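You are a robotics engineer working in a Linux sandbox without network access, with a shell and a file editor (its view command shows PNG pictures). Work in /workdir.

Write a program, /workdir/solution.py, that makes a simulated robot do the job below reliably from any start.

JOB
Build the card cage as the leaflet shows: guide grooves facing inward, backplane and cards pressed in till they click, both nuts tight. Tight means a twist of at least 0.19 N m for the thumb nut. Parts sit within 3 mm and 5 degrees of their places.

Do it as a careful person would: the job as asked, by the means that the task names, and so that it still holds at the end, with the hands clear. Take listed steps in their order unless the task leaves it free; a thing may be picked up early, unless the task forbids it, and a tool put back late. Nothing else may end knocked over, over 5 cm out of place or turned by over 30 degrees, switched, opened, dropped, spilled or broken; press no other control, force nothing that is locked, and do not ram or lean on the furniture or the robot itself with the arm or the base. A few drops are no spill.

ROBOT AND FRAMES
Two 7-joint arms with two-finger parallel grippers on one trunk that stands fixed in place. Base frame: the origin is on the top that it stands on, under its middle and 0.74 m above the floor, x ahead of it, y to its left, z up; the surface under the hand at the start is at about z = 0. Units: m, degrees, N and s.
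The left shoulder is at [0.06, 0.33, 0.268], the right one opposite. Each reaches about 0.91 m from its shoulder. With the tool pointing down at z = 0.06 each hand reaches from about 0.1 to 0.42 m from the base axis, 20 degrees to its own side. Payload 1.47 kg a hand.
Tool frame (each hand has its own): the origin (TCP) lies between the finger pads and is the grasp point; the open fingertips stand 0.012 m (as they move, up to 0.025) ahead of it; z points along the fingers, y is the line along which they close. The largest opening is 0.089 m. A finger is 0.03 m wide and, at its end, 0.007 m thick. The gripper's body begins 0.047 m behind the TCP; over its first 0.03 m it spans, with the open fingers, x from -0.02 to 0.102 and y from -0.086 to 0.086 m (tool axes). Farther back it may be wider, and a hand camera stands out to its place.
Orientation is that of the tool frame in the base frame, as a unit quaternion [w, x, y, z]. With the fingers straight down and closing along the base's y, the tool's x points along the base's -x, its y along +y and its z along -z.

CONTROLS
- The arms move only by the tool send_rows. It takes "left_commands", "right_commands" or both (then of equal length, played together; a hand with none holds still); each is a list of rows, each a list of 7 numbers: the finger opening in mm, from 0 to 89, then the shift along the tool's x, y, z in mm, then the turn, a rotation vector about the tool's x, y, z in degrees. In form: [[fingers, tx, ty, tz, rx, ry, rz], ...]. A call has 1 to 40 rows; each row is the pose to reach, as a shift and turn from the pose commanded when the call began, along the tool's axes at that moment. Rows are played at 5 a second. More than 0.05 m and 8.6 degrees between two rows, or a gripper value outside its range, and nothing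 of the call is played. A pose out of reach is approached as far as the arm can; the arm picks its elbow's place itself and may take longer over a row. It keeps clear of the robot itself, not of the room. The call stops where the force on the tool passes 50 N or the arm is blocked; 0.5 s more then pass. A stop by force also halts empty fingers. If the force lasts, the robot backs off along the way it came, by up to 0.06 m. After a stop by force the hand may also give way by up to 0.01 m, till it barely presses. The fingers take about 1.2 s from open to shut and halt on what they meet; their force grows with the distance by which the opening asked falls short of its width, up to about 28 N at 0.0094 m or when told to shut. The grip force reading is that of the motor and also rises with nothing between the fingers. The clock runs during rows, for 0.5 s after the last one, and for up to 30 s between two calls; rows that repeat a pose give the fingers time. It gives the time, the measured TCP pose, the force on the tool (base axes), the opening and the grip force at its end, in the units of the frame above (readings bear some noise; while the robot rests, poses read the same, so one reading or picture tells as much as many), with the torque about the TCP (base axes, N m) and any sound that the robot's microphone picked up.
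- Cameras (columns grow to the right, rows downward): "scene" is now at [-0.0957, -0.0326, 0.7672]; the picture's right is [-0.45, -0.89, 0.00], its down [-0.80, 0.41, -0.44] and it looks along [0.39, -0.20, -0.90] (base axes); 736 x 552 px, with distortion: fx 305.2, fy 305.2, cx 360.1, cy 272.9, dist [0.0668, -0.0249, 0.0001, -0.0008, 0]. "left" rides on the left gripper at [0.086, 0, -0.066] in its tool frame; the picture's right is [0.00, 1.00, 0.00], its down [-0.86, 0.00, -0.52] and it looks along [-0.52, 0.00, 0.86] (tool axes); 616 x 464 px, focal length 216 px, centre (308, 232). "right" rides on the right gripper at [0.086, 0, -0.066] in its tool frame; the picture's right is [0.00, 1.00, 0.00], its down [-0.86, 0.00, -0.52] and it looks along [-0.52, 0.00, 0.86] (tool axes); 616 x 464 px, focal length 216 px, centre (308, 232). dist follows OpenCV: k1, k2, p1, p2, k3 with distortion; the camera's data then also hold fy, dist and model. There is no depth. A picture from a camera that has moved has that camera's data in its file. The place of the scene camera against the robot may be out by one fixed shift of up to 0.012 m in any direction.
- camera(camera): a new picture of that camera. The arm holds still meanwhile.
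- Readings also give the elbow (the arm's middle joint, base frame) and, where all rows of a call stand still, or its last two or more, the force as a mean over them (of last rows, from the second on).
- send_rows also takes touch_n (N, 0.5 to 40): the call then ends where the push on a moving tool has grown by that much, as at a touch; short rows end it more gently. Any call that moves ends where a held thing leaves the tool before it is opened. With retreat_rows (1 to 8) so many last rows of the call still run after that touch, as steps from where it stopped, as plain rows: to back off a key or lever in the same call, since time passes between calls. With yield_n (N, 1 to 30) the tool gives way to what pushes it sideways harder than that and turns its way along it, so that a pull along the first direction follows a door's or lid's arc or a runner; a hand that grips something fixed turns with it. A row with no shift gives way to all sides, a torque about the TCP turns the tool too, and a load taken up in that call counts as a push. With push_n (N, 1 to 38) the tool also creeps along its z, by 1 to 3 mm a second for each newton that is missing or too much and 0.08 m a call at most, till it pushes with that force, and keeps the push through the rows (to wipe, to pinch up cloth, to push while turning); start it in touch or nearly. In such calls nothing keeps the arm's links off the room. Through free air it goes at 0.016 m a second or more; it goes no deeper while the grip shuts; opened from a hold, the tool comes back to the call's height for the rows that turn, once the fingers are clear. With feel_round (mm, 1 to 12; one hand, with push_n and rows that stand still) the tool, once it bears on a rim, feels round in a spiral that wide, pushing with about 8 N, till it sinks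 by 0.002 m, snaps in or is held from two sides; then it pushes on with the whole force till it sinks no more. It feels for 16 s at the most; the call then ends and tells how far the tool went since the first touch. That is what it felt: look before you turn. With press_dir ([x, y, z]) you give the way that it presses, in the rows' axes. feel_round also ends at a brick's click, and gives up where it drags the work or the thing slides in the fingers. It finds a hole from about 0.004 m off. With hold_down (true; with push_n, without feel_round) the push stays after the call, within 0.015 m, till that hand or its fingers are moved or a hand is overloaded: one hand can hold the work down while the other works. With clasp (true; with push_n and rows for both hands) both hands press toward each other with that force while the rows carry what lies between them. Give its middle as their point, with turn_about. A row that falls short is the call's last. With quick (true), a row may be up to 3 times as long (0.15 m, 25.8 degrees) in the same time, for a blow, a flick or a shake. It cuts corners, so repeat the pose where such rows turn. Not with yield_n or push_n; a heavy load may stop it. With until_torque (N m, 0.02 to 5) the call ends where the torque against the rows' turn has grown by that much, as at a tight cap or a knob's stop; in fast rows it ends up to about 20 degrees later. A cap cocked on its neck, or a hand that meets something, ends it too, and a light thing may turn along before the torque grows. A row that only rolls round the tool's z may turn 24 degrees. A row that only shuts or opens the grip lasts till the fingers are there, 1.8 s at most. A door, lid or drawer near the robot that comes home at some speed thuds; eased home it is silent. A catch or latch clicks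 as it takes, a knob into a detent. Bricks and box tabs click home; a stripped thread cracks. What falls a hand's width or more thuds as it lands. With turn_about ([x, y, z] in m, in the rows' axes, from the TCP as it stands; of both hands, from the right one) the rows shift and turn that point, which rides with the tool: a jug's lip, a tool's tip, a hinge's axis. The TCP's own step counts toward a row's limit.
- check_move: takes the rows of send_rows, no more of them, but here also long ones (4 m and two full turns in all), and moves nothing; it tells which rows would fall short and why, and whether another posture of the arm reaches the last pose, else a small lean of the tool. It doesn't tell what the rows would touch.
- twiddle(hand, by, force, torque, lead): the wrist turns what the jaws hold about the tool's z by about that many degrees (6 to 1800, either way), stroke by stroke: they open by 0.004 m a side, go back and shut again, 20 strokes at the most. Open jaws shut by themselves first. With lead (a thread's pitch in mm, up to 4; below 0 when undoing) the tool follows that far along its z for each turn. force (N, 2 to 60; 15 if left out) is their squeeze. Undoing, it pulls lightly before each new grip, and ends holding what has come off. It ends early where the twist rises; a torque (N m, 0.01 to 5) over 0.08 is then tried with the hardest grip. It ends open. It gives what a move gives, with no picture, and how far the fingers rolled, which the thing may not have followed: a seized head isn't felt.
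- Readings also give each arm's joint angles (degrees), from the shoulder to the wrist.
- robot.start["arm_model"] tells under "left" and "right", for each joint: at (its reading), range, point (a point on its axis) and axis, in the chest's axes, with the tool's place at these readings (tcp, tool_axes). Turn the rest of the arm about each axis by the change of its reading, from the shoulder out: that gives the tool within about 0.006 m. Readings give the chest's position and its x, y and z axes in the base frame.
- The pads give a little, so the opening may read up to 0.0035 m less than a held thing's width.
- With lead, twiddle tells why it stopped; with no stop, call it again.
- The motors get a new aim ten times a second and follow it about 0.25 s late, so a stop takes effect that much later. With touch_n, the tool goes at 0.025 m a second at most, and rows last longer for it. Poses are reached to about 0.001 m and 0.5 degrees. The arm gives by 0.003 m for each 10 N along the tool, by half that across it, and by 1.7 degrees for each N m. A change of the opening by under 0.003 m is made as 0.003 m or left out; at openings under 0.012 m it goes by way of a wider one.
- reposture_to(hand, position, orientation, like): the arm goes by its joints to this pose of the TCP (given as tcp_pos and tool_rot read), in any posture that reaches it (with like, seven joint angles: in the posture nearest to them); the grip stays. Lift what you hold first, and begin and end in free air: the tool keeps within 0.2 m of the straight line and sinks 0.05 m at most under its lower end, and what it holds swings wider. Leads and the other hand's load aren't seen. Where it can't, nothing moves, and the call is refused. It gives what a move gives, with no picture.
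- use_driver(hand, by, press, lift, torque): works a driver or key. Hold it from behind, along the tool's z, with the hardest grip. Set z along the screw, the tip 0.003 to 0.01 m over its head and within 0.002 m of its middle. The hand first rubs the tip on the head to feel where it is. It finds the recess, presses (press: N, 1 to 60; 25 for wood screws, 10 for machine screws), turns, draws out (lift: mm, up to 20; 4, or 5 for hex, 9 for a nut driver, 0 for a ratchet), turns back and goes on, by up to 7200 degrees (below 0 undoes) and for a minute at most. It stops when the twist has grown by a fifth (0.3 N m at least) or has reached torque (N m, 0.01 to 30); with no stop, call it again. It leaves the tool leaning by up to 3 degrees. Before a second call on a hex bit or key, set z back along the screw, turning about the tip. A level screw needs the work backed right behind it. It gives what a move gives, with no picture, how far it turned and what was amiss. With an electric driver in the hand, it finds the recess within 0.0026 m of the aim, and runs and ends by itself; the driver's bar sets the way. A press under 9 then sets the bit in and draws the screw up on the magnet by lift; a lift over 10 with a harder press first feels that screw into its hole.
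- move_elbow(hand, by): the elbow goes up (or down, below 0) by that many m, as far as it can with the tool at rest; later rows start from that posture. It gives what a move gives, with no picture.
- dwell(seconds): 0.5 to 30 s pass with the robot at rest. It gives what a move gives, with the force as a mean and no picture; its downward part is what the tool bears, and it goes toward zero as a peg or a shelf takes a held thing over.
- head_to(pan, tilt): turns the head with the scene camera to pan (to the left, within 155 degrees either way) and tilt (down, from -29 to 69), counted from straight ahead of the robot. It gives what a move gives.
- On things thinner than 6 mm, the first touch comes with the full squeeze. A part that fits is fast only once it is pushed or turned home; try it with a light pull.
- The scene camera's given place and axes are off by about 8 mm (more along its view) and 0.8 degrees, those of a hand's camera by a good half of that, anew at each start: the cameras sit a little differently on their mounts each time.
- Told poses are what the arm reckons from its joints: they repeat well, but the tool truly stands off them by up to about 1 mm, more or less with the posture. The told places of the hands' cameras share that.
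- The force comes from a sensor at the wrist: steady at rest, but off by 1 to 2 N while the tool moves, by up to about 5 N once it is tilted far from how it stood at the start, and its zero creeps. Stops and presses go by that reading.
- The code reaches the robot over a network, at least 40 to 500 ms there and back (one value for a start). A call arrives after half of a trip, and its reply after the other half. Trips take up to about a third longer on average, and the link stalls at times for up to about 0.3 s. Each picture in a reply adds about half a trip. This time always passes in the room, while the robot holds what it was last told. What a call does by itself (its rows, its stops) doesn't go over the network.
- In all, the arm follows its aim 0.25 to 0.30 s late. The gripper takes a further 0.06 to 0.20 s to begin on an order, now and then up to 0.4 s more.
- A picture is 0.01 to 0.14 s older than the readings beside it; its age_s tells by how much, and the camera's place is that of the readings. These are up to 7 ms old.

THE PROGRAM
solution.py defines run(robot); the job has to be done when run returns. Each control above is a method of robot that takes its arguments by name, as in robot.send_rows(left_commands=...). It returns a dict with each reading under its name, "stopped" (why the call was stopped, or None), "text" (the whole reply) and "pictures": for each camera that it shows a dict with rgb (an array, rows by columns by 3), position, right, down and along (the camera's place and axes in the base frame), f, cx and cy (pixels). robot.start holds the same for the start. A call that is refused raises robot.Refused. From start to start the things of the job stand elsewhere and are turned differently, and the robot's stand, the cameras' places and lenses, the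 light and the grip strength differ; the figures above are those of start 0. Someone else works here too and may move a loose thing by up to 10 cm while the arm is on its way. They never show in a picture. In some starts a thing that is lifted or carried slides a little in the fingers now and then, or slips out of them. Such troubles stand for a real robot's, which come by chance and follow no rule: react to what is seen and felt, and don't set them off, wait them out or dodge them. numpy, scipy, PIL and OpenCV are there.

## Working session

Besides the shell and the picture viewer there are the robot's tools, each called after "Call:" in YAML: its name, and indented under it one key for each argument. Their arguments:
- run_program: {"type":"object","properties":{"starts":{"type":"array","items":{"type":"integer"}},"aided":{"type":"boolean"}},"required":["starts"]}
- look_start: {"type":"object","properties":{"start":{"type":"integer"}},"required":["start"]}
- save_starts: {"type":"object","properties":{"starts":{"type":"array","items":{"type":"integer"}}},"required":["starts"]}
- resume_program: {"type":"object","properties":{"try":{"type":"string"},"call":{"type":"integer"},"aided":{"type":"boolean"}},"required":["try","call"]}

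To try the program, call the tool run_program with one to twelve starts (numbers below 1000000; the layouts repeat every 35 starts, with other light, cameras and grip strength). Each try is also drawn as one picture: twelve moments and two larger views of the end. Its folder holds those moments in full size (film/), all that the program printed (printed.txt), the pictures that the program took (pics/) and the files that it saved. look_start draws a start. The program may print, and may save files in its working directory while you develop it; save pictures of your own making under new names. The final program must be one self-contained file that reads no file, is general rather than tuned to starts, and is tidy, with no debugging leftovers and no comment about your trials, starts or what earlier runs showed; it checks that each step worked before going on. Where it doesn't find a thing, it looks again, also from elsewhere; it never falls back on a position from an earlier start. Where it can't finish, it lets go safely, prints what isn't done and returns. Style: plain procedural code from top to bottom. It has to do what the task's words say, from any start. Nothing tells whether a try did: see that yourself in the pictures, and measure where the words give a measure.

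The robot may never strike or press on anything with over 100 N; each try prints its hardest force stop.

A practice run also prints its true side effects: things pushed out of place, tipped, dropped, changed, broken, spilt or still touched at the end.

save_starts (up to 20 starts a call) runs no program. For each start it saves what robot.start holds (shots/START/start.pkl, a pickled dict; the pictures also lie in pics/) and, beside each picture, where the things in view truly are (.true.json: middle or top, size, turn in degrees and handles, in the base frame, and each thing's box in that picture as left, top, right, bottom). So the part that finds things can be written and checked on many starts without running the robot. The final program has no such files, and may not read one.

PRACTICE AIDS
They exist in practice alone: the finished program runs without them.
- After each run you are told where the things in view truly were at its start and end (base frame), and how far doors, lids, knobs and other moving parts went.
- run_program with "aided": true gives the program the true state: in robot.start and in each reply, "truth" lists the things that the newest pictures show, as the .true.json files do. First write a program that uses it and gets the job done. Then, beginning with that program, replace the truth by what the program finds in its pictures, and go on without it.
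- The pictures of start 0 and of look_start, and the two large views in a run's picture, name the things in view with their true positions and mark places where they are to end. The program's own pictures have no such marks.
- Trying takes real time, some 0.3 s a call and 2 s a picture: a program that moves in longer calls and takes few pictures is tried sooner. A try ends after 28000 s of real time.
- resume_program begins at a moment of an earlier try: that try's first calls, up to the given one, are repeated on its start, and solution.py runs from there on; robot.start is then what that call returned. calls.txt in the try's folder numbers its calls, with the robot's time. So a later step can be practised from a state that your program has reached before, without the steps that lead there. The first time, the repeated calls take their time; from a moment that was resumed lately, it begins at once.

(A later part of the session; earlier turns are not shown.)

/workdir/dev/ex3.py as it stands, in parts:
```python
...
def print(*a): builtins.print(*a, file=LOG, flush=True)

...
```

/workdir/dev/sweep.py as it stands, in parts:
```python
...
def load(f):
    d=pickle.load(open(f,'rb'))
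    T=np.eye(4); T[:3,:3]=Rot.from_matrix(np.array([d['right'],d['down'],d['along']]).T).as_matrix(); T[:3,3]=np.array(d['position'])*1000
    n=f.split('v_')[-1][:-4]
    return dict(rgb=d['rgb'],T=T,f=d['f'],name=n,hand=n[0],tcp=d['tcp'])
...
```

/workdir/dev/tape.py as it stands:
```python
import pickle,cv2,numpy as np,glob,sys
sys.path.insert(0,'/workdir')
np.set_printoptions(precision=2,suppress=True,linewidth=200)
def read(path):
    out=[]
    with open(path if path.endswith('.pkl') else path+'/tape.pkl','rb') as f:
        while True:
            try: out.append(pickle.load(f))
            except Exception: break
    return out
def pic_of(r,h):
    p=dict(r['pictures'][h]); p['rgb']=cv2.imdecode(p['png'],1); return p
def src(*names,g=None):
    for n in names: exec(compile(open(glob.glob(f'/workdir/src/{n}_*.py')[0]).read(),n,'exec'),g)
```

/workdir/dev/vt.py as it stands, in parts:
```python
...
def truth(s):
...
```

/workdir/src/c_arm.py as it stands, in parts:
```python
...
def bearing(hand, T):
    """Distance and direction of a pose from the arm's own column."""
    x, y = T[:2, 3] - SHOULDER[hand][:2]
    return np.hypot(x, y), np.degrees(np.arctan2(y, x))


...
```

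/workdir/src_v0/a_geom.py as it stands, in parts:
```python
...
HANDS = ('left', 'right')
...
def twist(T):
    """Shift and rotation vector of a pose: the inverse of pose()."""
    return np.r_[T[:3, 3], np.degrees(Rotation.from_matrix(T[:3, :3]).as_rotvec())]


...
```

```bash
cd /workdir && ls dev; cat runs/008*/log.txt | sed 's/stop=None :: stops so far: [0-9]*//; s/gf=[0-9.]*//' | cut -c1-200 | sed -n 1,95p
```

```text
D9.pkl
W010.pkl
cal010.pkl
ex1.py
ex2.py
ex3.py
ex4.py
ex5.py
ex6.py
fit_cage.py
fit_rest.py
kin0.py
kin1.py
lib0.py
lib1.py
mont.py
pfit.py
probe.py
survey0.py
sweep.py
t_find.py
t_plan.py
t_probe.py
tap.py
tape.py
vis0.py
vt.py
lift: t=285.6 p=[ 199.8 -599.8  269.7] d=[0.17 0.1  0.3  0.   0.   0.  ] F=[0.3, 0.0, -0.1] M=[0.01, 0.04, 0.0] gap=88.8  stop=None :: 
fly q7=36: t=288.7 p=[ 344.5 -121.8  269.9] d=[-0.12 -0.4   0.1  -0.11 -0.    0.24] F=[0.1, -0.2, -0.1] M=[0.03, 0.01, -0.01] gap=88.8  stop=None :: 
move: t=290.3 p=[ 344.2 -122.7  140.6] d=[-0.43  0.5   0.3  -0.23 -0.34 -0.11] F=[0.0, -0.2, -0.3] M=[0.02, 0.01, -0.01] gap=25.6  stop=None :: 
  sync c0_hover [-0.72  0.18 -1.06 -0.14 -0.3  -0.2 ] off [-0.29  0.31  1.36]
move: t=291.9 p=[ 344.81 -121.89  141.26] d=[ 0.19 -0.31 -0.36 -0.    0.34  0.35] F=[0.2, -0.2, -0.1] M=[0.03, 0.04, -0.01] gap=25.6  stop=None :: 
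down: t=293.9 p=[ 344.81 -122.09  111.06] d=[ 0.19 -0.11 -0.16 -0.    0.23  0.35] F=[0.3, 0.0, 0.1] M=[-0.01, 0.05, 0.0] gap=25.6  stop=None :: 
shut: t=295.3 p=[ 345.11 -121.59  112.16] d=[ 0.49 -0.61 -1.26 -0.    0.34  0.35] F=[0.1, 0.1, 1.5] M=[0.02, -0.04, 0.0] gap=12.7  stop=None :: 
pull: t=296.6 p=[ 345.61 -121.99  116.86] d=[ 0.99 -0.21  0.04 -0.    0.23  0.35] F=[0.5, -0.1, -0.8] M=[0.02, 0.06, -0.01] gap=12.7  stop=None :: 
pull: t=298.2 p=[ 345.11 -121.79  151.06] d=[ 0.49 -0.41 -0.16 -0.    0.34  0.35] F=[0.4, -0.1, -0.7] M=[0.02, 0.06, -0.01] gap=12.7  stop=None :: 
  sync c0_held [ 0.46 -0.6   0.09  0.01  0.2   0.28] off [-0.32  0.5   1.11]
lift: t=300.1 p=[ 344.08 -121.9   270.51] d=[-1.    0.3  -0.51 -0.01  0.15  0.07] F=[0.3, 0.1, -0.9] M=[-0.01, 0.05, -0.01] gap=12.7  stop=None :: 
fly q7=69: t=302.5 p=[384.48 203.6  269.41] d=[-0.24 -0.06  0.59  0.    0.    0.02] F=[0.3, 0.0, -1.1] M=[0.0, 0.05, -0.01] gap=12.7  stop=None :: 
move: t=303.8 p=[384.58 203.8  215.51] d=[-0.18 -0.27 -0.61  0.12  0.1   0.02] F=[0.4, -0.1, -0.6] M=[0.02, 0.05, -0.01] gap=12.7  stop=None :: 
  sync c0_low [-0.2   0.18 -0.37  0.05 -0.04  0.  ] off [-0.43  0.06  0.87]
move: t=305.3 p=[384.37 203.56 214.77] d=[-0.34  0.    0.13 -0.    0.    0.02] F=[0.4, 0.0, -0.7] M=[0.0, 0.06, -0.01] gap=12.7  stop=None :: 
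card z=210.9: t=306.6 p=[384.67 203.36 209.97] d=[-0.01  0.14  0.93 -0.    0.    0.02] F=[0.4, -0.1, -0.8] M=[0.01, 0.05, -0.01] gap=12.7  stop=None :: 
card z=207.9: t=307.8 p=[384.47 203.66 207.37] d=[-0.26 -0.12  0.53 -0.    0.    0.02] F=[0.4, 0.1, -1.0] M=[-0.02, 0.06, 0.0] gap=12.7  stop=None :: 
card z=204.9: t=309.1 p=[384.97 202.46 204.17] d=[ 0.45  0.98  0.73 -0.    0.    0.02] F=[0.6, 0.1, -0.8] M=[-0.02, 0.1, -0.01] gap=12.7  stop=None :: 
card z=201.9: t=310.3 p=[384.97 202.96 201.27] d=[ 0.36  0.48  0.63 -0.    0.    0.02] F=[0.4, 0.2, -0.7] M=[-0.03, 0.06, -0.01] gap=12.7  stop=None :: 
card z=198.9: t=311.6 p=[385.07 202.86 198.27] d=[ 0.48  0.57  0.63 -0.    0.    0.02] F=[0.2, -0.1, -1.0] M=[0.02, 0.03, 0.0] gap=12.7  stop=None :: 
card z=195.9: t=312.8 p=[384.97 203.26 195.77] d=[ 0.31  0.19  0.13  0.1  -0.12  0.02] F=[0.4, -0.2, 1.5] M=[0.02, 0.14, 0.0] gap=12.7  stop=None :: 
card z=192.9: t=314.1 p=[385.17 203.66 195.57] d=[ 0.43 -0.24 -2.67  0.2  -0.36  0.02] F=[0.4, -0.2, 4.4] M=[0.03, 0.29, 0.0] gap=12.7  stop=None :: 
slide: t=315.6 p=[385.67 203.36 194.97] d=[  0.98  -0.03 -54.07   0.32  -0.26   0.02] F=[0.5, 0.1, 0.1] M=[-0.02, 0.11, 0.0] gap=12.7  stop=stopped in row 3 (right hand): the force on the tool changed
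card z=138.9: t=317.5 p=[405.77 200.86 164.27] d=[ 21.2   -1.13 -25.37   1.28   1.5    1.06] F=[20.0, -5.0, 27.0] M=[-0.03, 0.21, 0.01] gap=12.7  stop=None :: 
card z=137.4: t=318.8 p=[405.77 200.76 164.27] d=[ 21.22  -1.03 -26.87   1.4    1.49   1.17] F=[19.7, -5.0, 28.2] M=[-0.06, 0.23, -0.02] gap=12.7  stop=None :: 
card z=135.9: t=320.0 p=[405.77 200.86 164.27] d=[ 21.2   -1.13 -28.37   1.28   1.5    1.17] F=[19.3, -5.7, 30.9] M=[-0.13, 0.27, -0.02] gap=12.7  stop=None :: 
card z=134.4: t=321.2 p=[405.77 201.16 164.27] d=[ 21.15  -1.42 -29.87   1.28   1.5    1.17] F=[19.0, -6.0, 32.2] M=[-0.18, 0.27, -0.01] gap=12.7  stop=None :: 
card z=132.9: t=323.0 p=[407.67 200.56 165.77] d=[ 23.13  -1.17 -32.87   1.2    1.85   1.17] F=[1.8, -1.1, 2.1] M=[-0.09, 0.02, 0.02] gap=12.7  stop=stopped in row 2 (right hand): the arm was blocked;
open: t=325.5 p=[408.17 200.26 166.87] d=[ 0.58  0.17 -1.09 -0.11  0.01 -0.12] F=[1.0, -0.3, 1.9] M=[-0.05, 0.03, 0.01] gap=26.5  
move: t=326.7 p=[382.67 204.46 178.77] d=[-2.17 -0.58  1.23  0.1  -0.12 -0.09] F=[0.1, 0.2, -0.2] M=[-0.03, 0.02, 0.0] gap=26.5  
  sync c0_done [-2.06 -0.79  1.25  0.03 -0.16 -0.08] off [-0.28  0.25  0.85]
lift: t=328.6 p=[383.22 204.25 269.25] d=[ 0.47  0.32  0.75 -0.04  0.05  0.1 ] F=[0.3, 0.1, -0.6] M=[-0.02, 0.06, 0.0] gap=26.5  
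fly q7=46: t=330.9 p=[343.82 -34.45 270.05] d=[-0.27  0.25 -0.05  0.23 -0.11  0.24] F=[0.3, 0.4, 0.0] M=[-0.06, 0.05, 0.0] gap=26.5  
move: t=332.6 p=[344.02 -34.15 141.05] d=[-0.07 -0.05 -0.15  0.12 -0.23  0.24] F=[0.2, 0.4, -0.2] M=[-0.05, 0.03, -0.01] gap=26.5  
  sync c1_hover [ 0.05  0.02 -0.58  0.21 -0.18  0.18] off [-0.16  0.18  1.28]
move: t=334.1 p=[343.84 -34.42 141.08] d=[-0.25  0.21 -0.18 -0.34 -0.   -0.34] F=[0.1, 0.1, -0.1] M=[-0.02, 0.02, 0.0] gap=26.5  
down: t=336.1 p=[344.54 -34.52 110.88] d=[ 0.45  0.32  0.02 -0.34 -0.   -0.22] F=[0.3, -0.1, 0.1] M=[0.02, 0.03, 0.0] gap=26.5  
shut: t=337.8 p=[344.64 -34.32 112.28] d=[ 0.55  0.12 -1.38 -0.23  0.11 -0.34] F=[1.0, 0.2, 2.2] M=[-0.01, 0.07, 0.0] gap=13.2  
pull: t=339.0 p=[344.04 -34.72 115.98] d=[-0.05  0.52  0.92 -0.23  0.23 -0.22] F=[0.6, 0.4, -1.1] M=[0.02, 0.08, -0.02] gap=13.2  
pull: t=340.7 p=[343.94 -34.72 150.38] d=[-0.15  0.51  0.52 -0.23  0.11 -0.22] F=[0.2, 0.2, -1.1] M=[-0.03, 0.04, 0.0] gap=12.7  
  sync c1_held [-0.31  0.74  0.63 -0.2   0.02 -0.32] off [-0.32 -0.05  1.17]
lift: t=342.8 p=[343.28 -34.55 269.87] d=[-0.5  -0.41  0.13 -0.03  0.09  0.1 ] F=[0.4, -0.1, -0.9] M=[0.02, 0.06, 0.0] gap=12.7  
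fly q7=67: t=344.8 p=[377.28 164.85 269.77] d=[-0.47 -0.65  0.23 -0.    0.   -0.21] F=[0.1, 0.1, -0.9] M=[-0.01, 0.02, 0.0] gap=12.7  
move: t=346.1 p=[377.68 164.65 214.47] d=[-0.04 -0.52  0.43 -0.    0.   -0.21] F=[0.4, 0.1, -0.6] M=[-0.01, 0.07, 0.0] gap=12.7  
  sync c1_low [-0.2  -0.52  0.43 -0.04 -0.11 -0.2 ] off [-0.48 -0.02  1.17]
move: t=347.6 p=[377.62 163.18 215.37] d=[ 0.16  0.94 -0.47  0.    0.    0.25] F=[0.3, 0.3, -1.0] M=[-0.05, 0.04, 0.0] gap=12.7  
slide: t=349.9 p=[377.72 164.38 195.37] d=[  0.05  -0.26 -58.47   0.05   0.57   0.72] F=[0.2, 0.1, -0.3] M=[-0.05, 0.01, 0.0] gap=13.2  stop=stopped in row 8 (right hand): the force on the tool change
press: t=355.9 p=[367.62 173.18 176.17] d=[-11.42  -7.11 -59.39   0.35   1.31   0.55] F=[-4.8, -1.5, 6.7] M=[-0.26, -0.06, -0.18] gap=13.2  stop=stopped in row 26 (right hand): the force on the tool c
open: t=358.2 p=[366.12 173.18 176.27] d=[-1.47  0.28 -0.14 -0.46  0.04  0.11] F=[-1.0, 0.3, 0.6] M=[-0.04, 0.08, -0.01] gap=26.5  
move: t=359.3 p=[376.62 165.28 180.47] d=[-1.19 -0.95 -0.47  0.32 -0.26 -0.21] F=[-6.1, -0.3, 6.7] M=[-0.12, 0.14, -0.07] gap=26.7  
  sync c1_done [-1.23 -1.46 -0.76  0.34 -0.3  -0.24] off [-0.42  0.49  1.46]
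lift: t=361.2 p=[380.08 163.59 264.46] d=[ 3.76  1.61  5.52 -0.13  0.17  0.26] F=[0.3, 0.2, -0.4] M=[-0.05, 0.05, 0.0] gap=26.5  
fly q7=30: t=363.5 p=[ 344.68 -166.51  269.66] d=[-0.22  0.31  0.34 -0.11 -0.    0.01] F=[0.4, 0.1, -0.3] M=[-0.02, 0.06, 0.0] gap=26.5  
move: t=365.1 p=[ 344.28 -166.21  140.96] d=[-0.61  0.01 -0.06 -0.23 -0.23  0.01] F=[0.1, 0.2, 0.0] M=[-0.03, 0.02, 0.0] gap=26.5  
  sync c2_hover [-0.37  0.07  0.3  -0.09 -0.2  -0.09] off [-0.18  0.43  1.1 ]
move: t=366.7 p=[ 345.82 -166.07  140.2 ] d=[ 0.93 -0.13  0.7  -0.11 -0.11  0.01] F=[0.2, 0.4, -0.2] M=[-0.06, 0.04, 0.0] gap=26.5  
down: t=368.7 p=[ 345.02 -166.47  110.8 ] d=[ 0.13  0.27  0.1  -0.    0.34  0.01] F=[0.3, 0.2, 0.1] M=[-0.03, 0.05, 0.0] gap=26.5  
shut: t=370.4 p=[ 345.22 -165.97  112.1 ] d=[ 0.33 -0.23 -1.2   0.11  0.34 -0.11] F=[0.7, 0.8, 1.8] M=[-0.02, -0.09, 0.02] gap=12.7  
pull: t=371.8 p=[ 345.62 -166.37  116.4 ] d=[ 0.73  0.17  0.5  -0.    0.34  0.01] F=[0.2, 0.1, -0.7] M=[-0.02, 0.04, 0.0] gap=12.7  
pull: t=373.5 p=[ 345.32 -166.57  151.6 ] d=[ 0.43  0.37 -0.7  -0.    0.46 -0.11] F=[0.1, 0.0, -0.8] M=[0.0, 0.02, 0.0] gap=12.7  
  sync c2_held [ 0.47  0.41 -0.59  0.02  0.27 -0.07] off [-0.14  0.39  0.99]
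lift: t=375.4 p=[ 345.46 -166.21  269.49] d=[ 0.1  -0.4   0.51  0.09 -0.04  0.08] F=[0.1, 0.3, -0.8] M=[-0.05, 0.02, 0.0] gap=12.7  
fly q7=66: t=378.2 p=[370.76 123.79 269.49] d=[ 0.38  0.92  0.51  0.01  0.11 -0.21] F=[0.5, 0.2, -0.9] M=[-0.03, 0.07, 0.0] gap=12.7  
move: t=380.2 p=[369.66 124.89 215.09] d=[-0.9   0.03 -0.19  0.01  0.11 -0.21] F=[0.3, 0.2, -0.7] M=[-0.03, 0.05, 0.0] gap=12.7  
  sync c2_low [-0.57 -0.05 -0.36  0.02  0.03 -0.19] off [0.2  0.42 1.16]
move: t=381.8 p=[371.6  125.32 215.16] d=[ 0.93 -0.73 -0.26  0.01  0.11  0.36] F=[0.3, 0.1, -0.8] M=[-0.02, 0.05, 0.0] gap=12.7  
slide: t=384.2 p=[372.   126.02 196.06] d=[  1.2   -1.49 -59.16   0.15   0.45   0.25] F=[0.4, 0.4, 0.1] M=[-0.06, 0.03, 0.01] gap=12.7  stop=stopped in row 8 (right hand): the force on the tool change
touch: t=385.6 p=[371.5  125.32 196.36] d=[  0.83  -0.71 -75.46   0.12   0.1    0.25] F=[0.5, 0.3, 1.1] M=[-0.01, -0.04, 0.02] gap=12.7  stop=stopped in row 3 (right hand): the force on the tool chang
push: t=388.4 p=[370.5  132.02 187.86] d=[-2.21 -6.39  8.51  1.03  2.44 -0.  ] F=[-9.7, -2.2, 32.6] M=[-0.63, -0.95, -0.21] gap=13.2  
open: t=389.9 p=[366.1  129.72 175.76] d=[-4.44  3.3  11.85 -0.82 -2.69 -0.22] F=[-12.3, -2.4, 20.4] M=[-0.28, 0.16, -0.24] gap=28.4  
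move: t=391.5 p=[365.3  125.92 174.66] d=[-5.38 -0.21  5.34  0.05 -2.08 -0.66] F=[-13.4, -2.0, 29.1] M=[-0.04, -0.09, -0.02] gap=25.6  
  sync c2_done [-6.74  4.86 12.14 -1.02 -2.57 -0.46] off [-2.04 -4.32 -5.64]
lift: t=393.5 p=[369.06 112.98 232.96] d=[ 8.96  6.42 36.79 -0.03 -0.21  0.26] F=[0.3, 0.3, 0.1] M=[-0.04, 0.05, 0.01] gap=26.0  stop=stopped in row 3 (right hand): the held thing left the tool; the c
fly q7=41: t=395.4 p=[344.16 -78.12 269.96] d=[-0.2  -0.08  0.04 -0.    0.   -0.11] F=[0.5, 0.3, -0.1] M=[-0.04, 0.08, 0.01] gap=26.0  
move: t=397.0 p=[344.06 -78.72 141.26] d=[-0.3   0.52 -0.36  0.   -0.11 -0.11] F=[0.3, 0.2, 0.0] M=[-0.04, 0.05, 0.01] gap=26.0  
  sync c3_hover [ 1.73 -4.6  -6.92  0.04 -0.08 -0.13] off [-0.04  0.81  0.92]
move: t=398.5 p=[345.16 -77.29 140.72] d=[ 0.81 -0.91  0.18  0.    0.   -0.11] F=[0.4, 0.5, 0.1] M=[-0.08, 0.08, 0.01] gap=26.0  
down: t=400.6 p=[344.56 -77.49 110.62] d=[ 0.21 -0.71  0.28  0.    0.   -0.11] F=[0.5, 0.4, 0.1] M=[-0.06, 0.08, 0.01] gap=26.0  
shut: t=402.2 p=[344.36 -77.39 111.62] d=[ 0.01 -0.82 -0.72  0.11  0.   -0.11] F=[-0.2, 0.4, 2.1] M=[-0.02, -0.02, 0.03] gap=13.2  
pull: t=403.4 p=[344.86 -77.79 116.32] d=[ 0.51 -0.41  0.58  0.    0.   -0.11] F=[0.4, 0.2, -0.7] M=[-0.02, 0.07, 0.01] gap=13.2  
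pull: t=405.1 p=[344.66 -78.09 151.02] d=[ 0.31 -0.11 -0.12  0.    0.   -0.11] F=[0.5, 0.2, -0.9] M=[-0.03, 0.09, 0.01] gap=12.7  
  sync c3_held [-0.1   0.26 -0.53  0.05 -0.08 -0.13] off [-0.44  0.43  1.33]
lift: t=407.1 p=[343.16 -77.77 269.23] d=[-1.09 -0.71  0.78 -0.17 -0.03  0.02] F=[0.2, -0.1, -1.1] M=[0.02, 0.06, 0.01] gap=12.7  
fly q7=64: t=409.4 p=[363.66  84.53 270.13] d=[ 0.33  0.82 -0.13 -0.11  0.01  0.14] F=[0.6, 0.3, -0.5] M=[-0.04, 0.09, 0.01] gap=12.7  
move: t=410.7 p=[363.36  85.03 215.43] d=[-0.05  0.38 -0.53  0.01  0.11  0.14] F=[0.2, 0.3, -0.6] M=[-0.04, 0.05, 0.0] gap=12.7  
  sync c3_low [ 0.09  1.1   0.34 -0.09 -0.04  0.07] off [-0.43 -0.3   0.46]
move: t=413.0 p=[364.17  85.2  214.36] d=[ 0.72  0.08  0.54 -0.11  0.01  0.14] F=[0.4, 0.4, -0.6] M=[-0.07, 0.06, 0.0] gap=12.7  
slide: t=417.0 p=[363.67  85.   135.86] d=[ 0.26  0.36  1.04 -0.23  0.02  0.14] F=[0.3, 0.2, -0.8] M=[-0.03, 0.05, 0.01] gap=12.7  
touch: t=418.7 p=[363.17  85.7  130.06] d=[-0.36 -0.24 -9.16 -0.12 -0.1   0.14] F=[-0.2, 0.0, 0.7] M=[-0.06, 0.16, 0.01] gap=12.7  stop=stopped in row 4 (right hand): the force on the tool changed by 
push: t=421.6 p=[363.37  86.3  128.76] d=[ 0.09 -0.63  1.3  -0.1   0.12  0.11] F=[-12.1, -15.2, 36.5] M=[-0.49, 0.52, -0.07] gap=13.2  stop=None :: heard: snap | stops so far: 1
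open: t=423.8 p=[362.87  85.   128.96] d=[-0.26  1.37 -0.19  0.35  0.08  0.  ] F=[0.4, -0.6, 0.7] M=[-0.03, 0.08, 0.0] gap=26.0  
move: t=425.1 p=[363.47  83.9  159.76] d=[ 0.26  1.48 20.24  0.12  0.1  -0.32] F=[0.6, 0.2, 0.0] M=[-0.04, 0.11, 0.01] gap=26.0  
  sync c3_done [ 0.13  0.65 18.96  0.12  0.04 -0.33] off [-0.41  0.53  1.74]
lift: t=427.0 p=[363.69  85.13 249.74] d=[ 0.13 -0.43  0.26  0.    0.07  0.01] F=[0.5, 0.4, -0.4] M=[-0.08, 0.1, 0.0] gap=26.0  
fly q7=-13: t=429.6 p=[111.19 -35.47 249.74] d=[-0.88 -0.07  0.26 -0.09  0.24  0.07] F=[0.3, 0.2, 0.1] M=[-0.04, 0.06, 0.0] gap=26.0  
```

```bash
cd /workdir && ls runs/007*/*.png runs/008*/*.png | tr '\n' ' ' | sed 's/runs\/00[78]_start9\///g'; python3 - <<'EOF'
import cv2,glob,numpy as np
f=lambda n:cv2.imread(glob.glob(f'runs/00[78]*/v_?_{n}.png')[0])
ims=[cv2.resize(f(n)[y:y+170,208:408],None,fx=3.5,fy=3.5,interpolation=cv2.INTER_CUBIC) for n,y in (('g0_hover',200),('g0_held',200),('c0_low',90),('c3_low',90))]
cv2.imwrite('/tmp/a.png',np.vstack([np.hstack(ims[:2]),np.hstack(ims[2:])]))
EOF
```

```text
film.png v_l_bp_done.png v_l_bp_down.png v_l_bp_held.png v_l_bp_hover.png v_l_bp_in.png v_l_bp_low.png v_l_bp_over.png v_l_bp_shut.png v_l_g0_done.png v_l_g0_held.png v_l_g0_hover.png v_l_g0_low.png v_l_g0_shut.png v_l_g1_done.png v_l_g1_held.png v_l_g1_hover.png v_l_g1_low.png v_l_g2_done.png v_l_g2_held.png v_l_g2_hover.png v_l_g2_low.png v_l_g3_done.png v_l_g3_held.png v_l_g3_hover.png v_l_g3_low.png v_l_g4_done.png v_l_g4_held.png v_l_g4_hover.png v_l_g4_low.png v_l_g5_done.png v_l_g5_held.png v_l_g5_hover.png v_l_g5_low.png v_l_g6_done.png v_l_g6_held.png v_l_g6_hover.png v_l_g6_low.png v_l_g7_done.png v_l_g7_held.png v_l_g7_hover.png v_l_g7_low.png v_s_end.png film.png v_r_bar_done.png v_r_bar_held.png v_r_bar_hover.png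 v_r_bar_in.png v_r_bar_low.png v_r_c0_done.png v_r_c0_held.png v_r_c0_hover.png v_r_c0_low.png v_r_c0_mid.png v_r_c1_done.png v_r_c1_held.png v_r_c1_hover.png v_r_c1_low.png v_r_c2_done.png v_r_c2_held.png v_r_c2_hover.png v_r_c2_low.png v_r_c3_done.png v_r_c3_held.png v_r_c3_hover.png v_r_c3_low.png 
```

View /tmp/a.png

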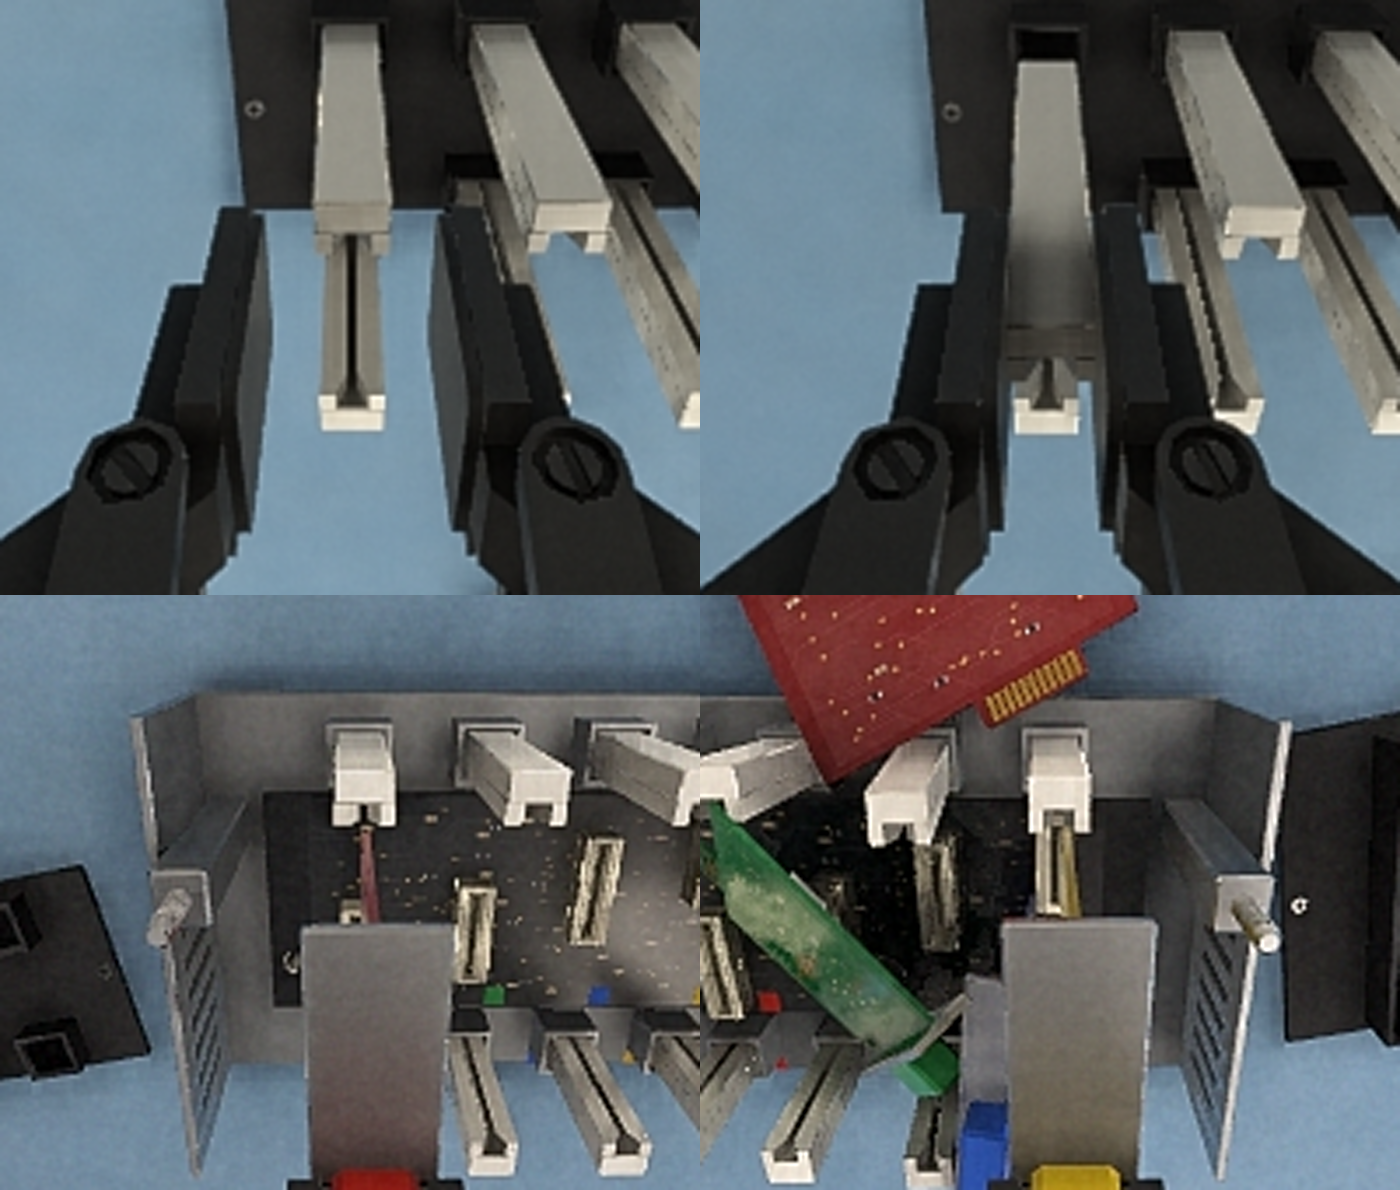

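```bash
cd /workdir && cat > /tmp/c.py <<'EOF'
import sys; sys.path.insert(0,'/workdir/dev')
from vt import *
for s in range(35):
    r=pickle.load(open(f'shots/{s}/start.pkl','rb')); o=[]
    for h in HANDS:
        T=np.eye(4); T[:3,:3]=Rotation.from_quat(np.roll(r[h+'_tool_rot'],-1)).as_matrix(); T[:3,3]=np.array(r[h+'_tcp_pos'])*1000
        d,a=bearing(h,T); o.append(f"{h[0]} r={d:.0f} a={a:.0f} z={T[2,3]:.0f} tz={T[2,2]:.2f} q3={r[h+'_joint angles'][2]:.0f} q7={r[h+'_joint angles'][6]:.0f}")
    tr=truth(s)
    print(s,' | '.join(o),'| cage',twist(tr['cage'])[[0,1,5]].round(),'holder',twist(tr['holder'])[[0,1,5]].round(),'rack',twist(tr['rack'])[[0,1,5]].round())
EOF
python3 /tmp/c.py; cat tools_common.py | head -30
```

```text
0 l r=573 a=-47 z=293 tz=-1.00 q3=14 q7=-130 | r r=401 a=-89 z=265 tz=-1.00 q3=-0 q7=91 | cage [ 266. -231.   -9.] holder [375.  -5.  90.] rack [ 345. -500.  -90.]
1 l r=399 a=21 z=310 tz=-1.00 q3=22 q7=153 | r r=492 a=48 z=356 tz=-1.00 q3=5 q7=-132 | cage [308. 248.  -6.] holder [375. 495.  90.] rack [345.   0. -90.]
2 l r=492 a=-48 z=291 tz=-1.00 q3=5 q7=-132 | r r=400 a=-89 z=316 tz=-1.00 q3=-1 q7=91 | cage [ 223. -367.   84.] holder [ 375. -105.   90.] rack [ 345. -600.  -90.]
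3 l r=496 a=-36 z=231 tz=-1.00 q3=14 q7=-143 | r r=364 a=-11 z=256 tz=-1.00 q3=41 q7=152 | cage [ 260. -100.  -90.] holder [325. 145.  90.] rack [ 295. -350.  -90.]
4 l r=296 a=2 z=340 tz=-1.00 q3=-36 q7=-151 | r r=529 a=40 z=322 tz=-1.00 q3=11 q7=-138 | cage [315. 162. -94.] holder [375. 395.  90.] rack [ 345. -100.  -90.]
5 l r=350 a=32 z=344 tz=-1.00 q3=17 q7=140 | r r=527 a=40 z=354 tz=-1.00 q3=11 q7=-138 | cage [278. 325.  76.] holder [375. 595.  90.] rack [345. 100. -90.]
6 l r=488 a=-48 z=303 tz=-1.00 q3=6 q7=-132 | r r=344 a=-16 z=293 tz=-1.00 q3=31 q7=148 | cage [ 413. -290.   37.] holder [269. -21. 135.] rack [ 597. -392.  -45.]
7 l r=339 a=27 z=345 tz=-1.00 q3=18 q7=144 | r r=576 a=35 z=279 tz=-1.00 q3=22 q7=-140 | cage [327. 171.   4.] holder [375. 445.  90.] rack [345. -50. -90.]
8 l r=531 a=-41 z=285 tz=-1.00 q3=8 q7=-138 | r r=307 a=-12 z=320 tz=-1.00 q3=27 q7=150 | cage [ 359. -268.  -24.] holder [269. -21. 135.] rack [ 597. -392.  -45.]
9 l r=329 a=-12 z=309 tz=-1.00 q3=-45 q7=-134 | r r=431 a=40 z=292 tz=-1.00 q3=4 q7=-140 | cage [ 374.  145. -101.] holder [375. 395.  90.] rack [ 345. -100.  -90.]
10 l r=330 a=-12 z=339 tz=-1.00 q3=-38 q7=-143 | r r=411 a=38 z=323 tz=-1.00 q3=-4 q7=-141 | cage [273. 115. -17.] holder [375. 295.  90.] rack [ 345. -200.  -90.]
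11 l r=484 a=-34 z=232 tz=-1.00 q3=11 q7=-145 | r r=423 a=-9 z=313 tz=-1.00 q3=44 q7=161 | cage [ 195.  -39. -165.] holder [375. 195.  90.] rack [ 345. -300.  -90.]
12 l r=497 a=-49 z=301 tz=-1.00 q3=5 q7=-131 | r r=357 a=-35 z=354 tz=-1.00 q3=14 q7=139 | cage [ 266. -124.  -17.] holder [375.  95.  90.] rack [ 345. -400.  -90.]
13 l r=414 a=20 z=312 tz=-1.00 q3=26 q7=154 | r r=561 a=45 z=259 tz=-1.00 q3=4 q7=-134 | cage [308. 259. 130.] holder [375. 495.  90.] rack [345.   0. -90.]
14 l r=336 a=26 z=362 tz=-1.00 q3=19 q7=144 | r r=537 a=41 z=275 tz=-1.00 q3=9 q7=-137 | cage [280. 337.  -3.] holder [375. 595.  90.] rack [345. 100. -90.]
15 l r=360 a=23 z=360 tz=-1.00 q3=10 q7=153 | r r=539 a=42 z=326 tz=-1.00 q3=8 q7=-137 | cage [230. 165. 178.] holder [325. 445.  90.] rack [295. -50. -90.]
16 l r=509 a=-50 z=324 tz=-1.00 q3=5 q7=-130 | r r=390 a=-23 z=263 tz=-1.00 q3=39 q7=144 | cage [ 231. -158. -155.] holder [375.  95.  90.] rack [ 345. -400.  -90.]
17 l r=340 a=33 z=362 tz=-1.00 q3=3 q7=146 | r r=539 a=42 z=347 tz=-1.00 q3=8 q7=-137 | cage [271. 201.  -8.] holder [544. 297.  45.] rack [ 174.  -32. -135.]
18 l r=274 a=-2 z=355 tz=-1.00 q3=-32 q7=-147 | r r=512 a=38 z=337 tz=-1.00 q3=11 q7=-141 | cage [382. 127.  93.] holder [375. 395.  90.] rack [ 345. -100.  -90.]
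19 l r=557 a=-44 z=256 tz=-1.00 q3=5 q7=-135 | r r=401 a=-89 z=334 tz=-1.00 q3=-8 q7=93 | cage [ 275. -268.   22.] holder [375.  -5.  90.] rack [ 345. -500.  -90.]
20 l r=330 a=15 z=338 tz=-1.00 q3=17 q7=156 | r r=484 a=47 z=362 tz=-1.00 q3=5 q7=-133 | cage [263.  60. -91.] holder [375. 345.  90.] rack [ 345. -150.  -90.]
21 l r=308 a=12 z=315 tz=-1.00 q3=23 q7=154 | r r=520 a=51 z=313 tz=-1.00 q3=5 q7=-128 | cage [349. 252.  45.] holder [375. 495.  90.] rack [345.   0. -90.]
22 l r=321 a=-11 z=332 tz=-1.00 q3=-21 q7=-157 | r r=503 a=37 z=290 tz=-1.00 q3=9 q7=-142 | cage [341. 116. 145.] holder [375. 395.  90.] rack [ 345. -100.  -90.]
23 l r=406 a=-24 z=290 tz=-1.00 q3=-14 q7=-153 | r r=366 a=32 z=316 tz=-1.00 q3=-25 q7=-138 | cage [339.  24.  16.] holder [375. 295.  90.] rack [ 345. -200.  -90.]
24 l r=362 a=33 z=362 tz=-1.00 q3=18 q7=140 | r r=488 a=47 z=356 tz=-1.00 q3=4 q7=-132 | cage [314. 303.  12.] holder [375. 495.  90.] rack [345.   0. -90.]
25 l r=399 a=-23 z=265 tz=-1.00 q3=-14 q7=-154 | r r=395 a=22 z=280 tz=-1.00 q3=-50 q7=-139 | cage [326.  55. -91.] holder [375. 295.  90.] rack [ 345. -200.  -90.]
26 l r=498 a=-49 z=314 tz=-1.00 q3=7 q7=-131 | r r=386 a=-25 z=314 tz=-1.00 q3=30 q7=145 | cage [ 274. -224.   50.] holder [198.  50. 135.] rack [ 527. -321.  -45.]
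27 l r=357 a=35 z=362 tz=-1.00 q3=7 q7=142 | r r=561 a=40 z=302 tz=-1.00 q3=12 q7=-137 | cage [343. 253. -87.] holder [375. 495.  90.] rack [345.   0. -90.]
28 l r=401 a=72 z=359 tz=-1.00 q3=-5 q7=109 | r r=538 a=42 z=352 tz=-1.00 q3=8 q7=-137 | cage [ 285.  216. -158.] holder [375. 495.  90.] rack [345.   0. -90.]
29 l r=358 a=25 z=303 tz=-1.00 q3=29 q7=143 | r r=494 a=48 z=294 tz=-1.00 q3=5 q7=-132 | cage [343. 264. 166.] holder [375. 495.  90.] rack [345.   0. -90.]
30 l r=492 a=-48 z=296 tz=-1.00 q3=7 q7=-132 | r r=378 a=-22 z=252 tz=-1.00 q3=32 q7=147 | cage [ 451. -251. -123.] holder [269. -21. 135.] rack [ 597. -392.  -45.]
31 l r=503 a=-49 z=327 tz=-1.00 q3=4 q7=-130 | r r=360 a=-34 z=326 tz=-1.00 q3=16 q7=140 | cage [ 319. -413.  -85.] holder [269. -21. 135.] rack [ 597. -392.  -45.]
32 l r=374 a=26 z=362 tz=-1.00 q3=13 q7=150 | r r=489 a=48 z=361 tz=-1.00 q3=4 q7=-132 | cage [317. 222. 160.] holder [375. 495.  90.] rack [345.   0. -90.]
33 l r=360 a=34 z=361 tz=-1.00 q3=18 q7=139 | r r=501 a=49 z=354 tz=-1.00 q3=4 q7=-131 | cage [350. 204. 125.] holder [375. 445.  90.] rack [345. -50. -90.]
34 l r=533 a=-41 z=337 tz=-1.00 q3=8 q7=-138 | r r=310 a=-11 z=316 tz=-1.00 q3=29 q7=150 | cage [ 225. -155.   37.] holder [375.  95.  90.] rack [ 345. -400.  -90.]
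import json,pickle,glob,numpy as np
def things(s):
    out={}
    for c in ['scene','left','right']:
        for t in json.load(open(f'shots/{s}/pics/000_{c}.true.json'))['things']:
            out[(t['name'],tuple(t['centre']))]=t
    return list(out.values())
```

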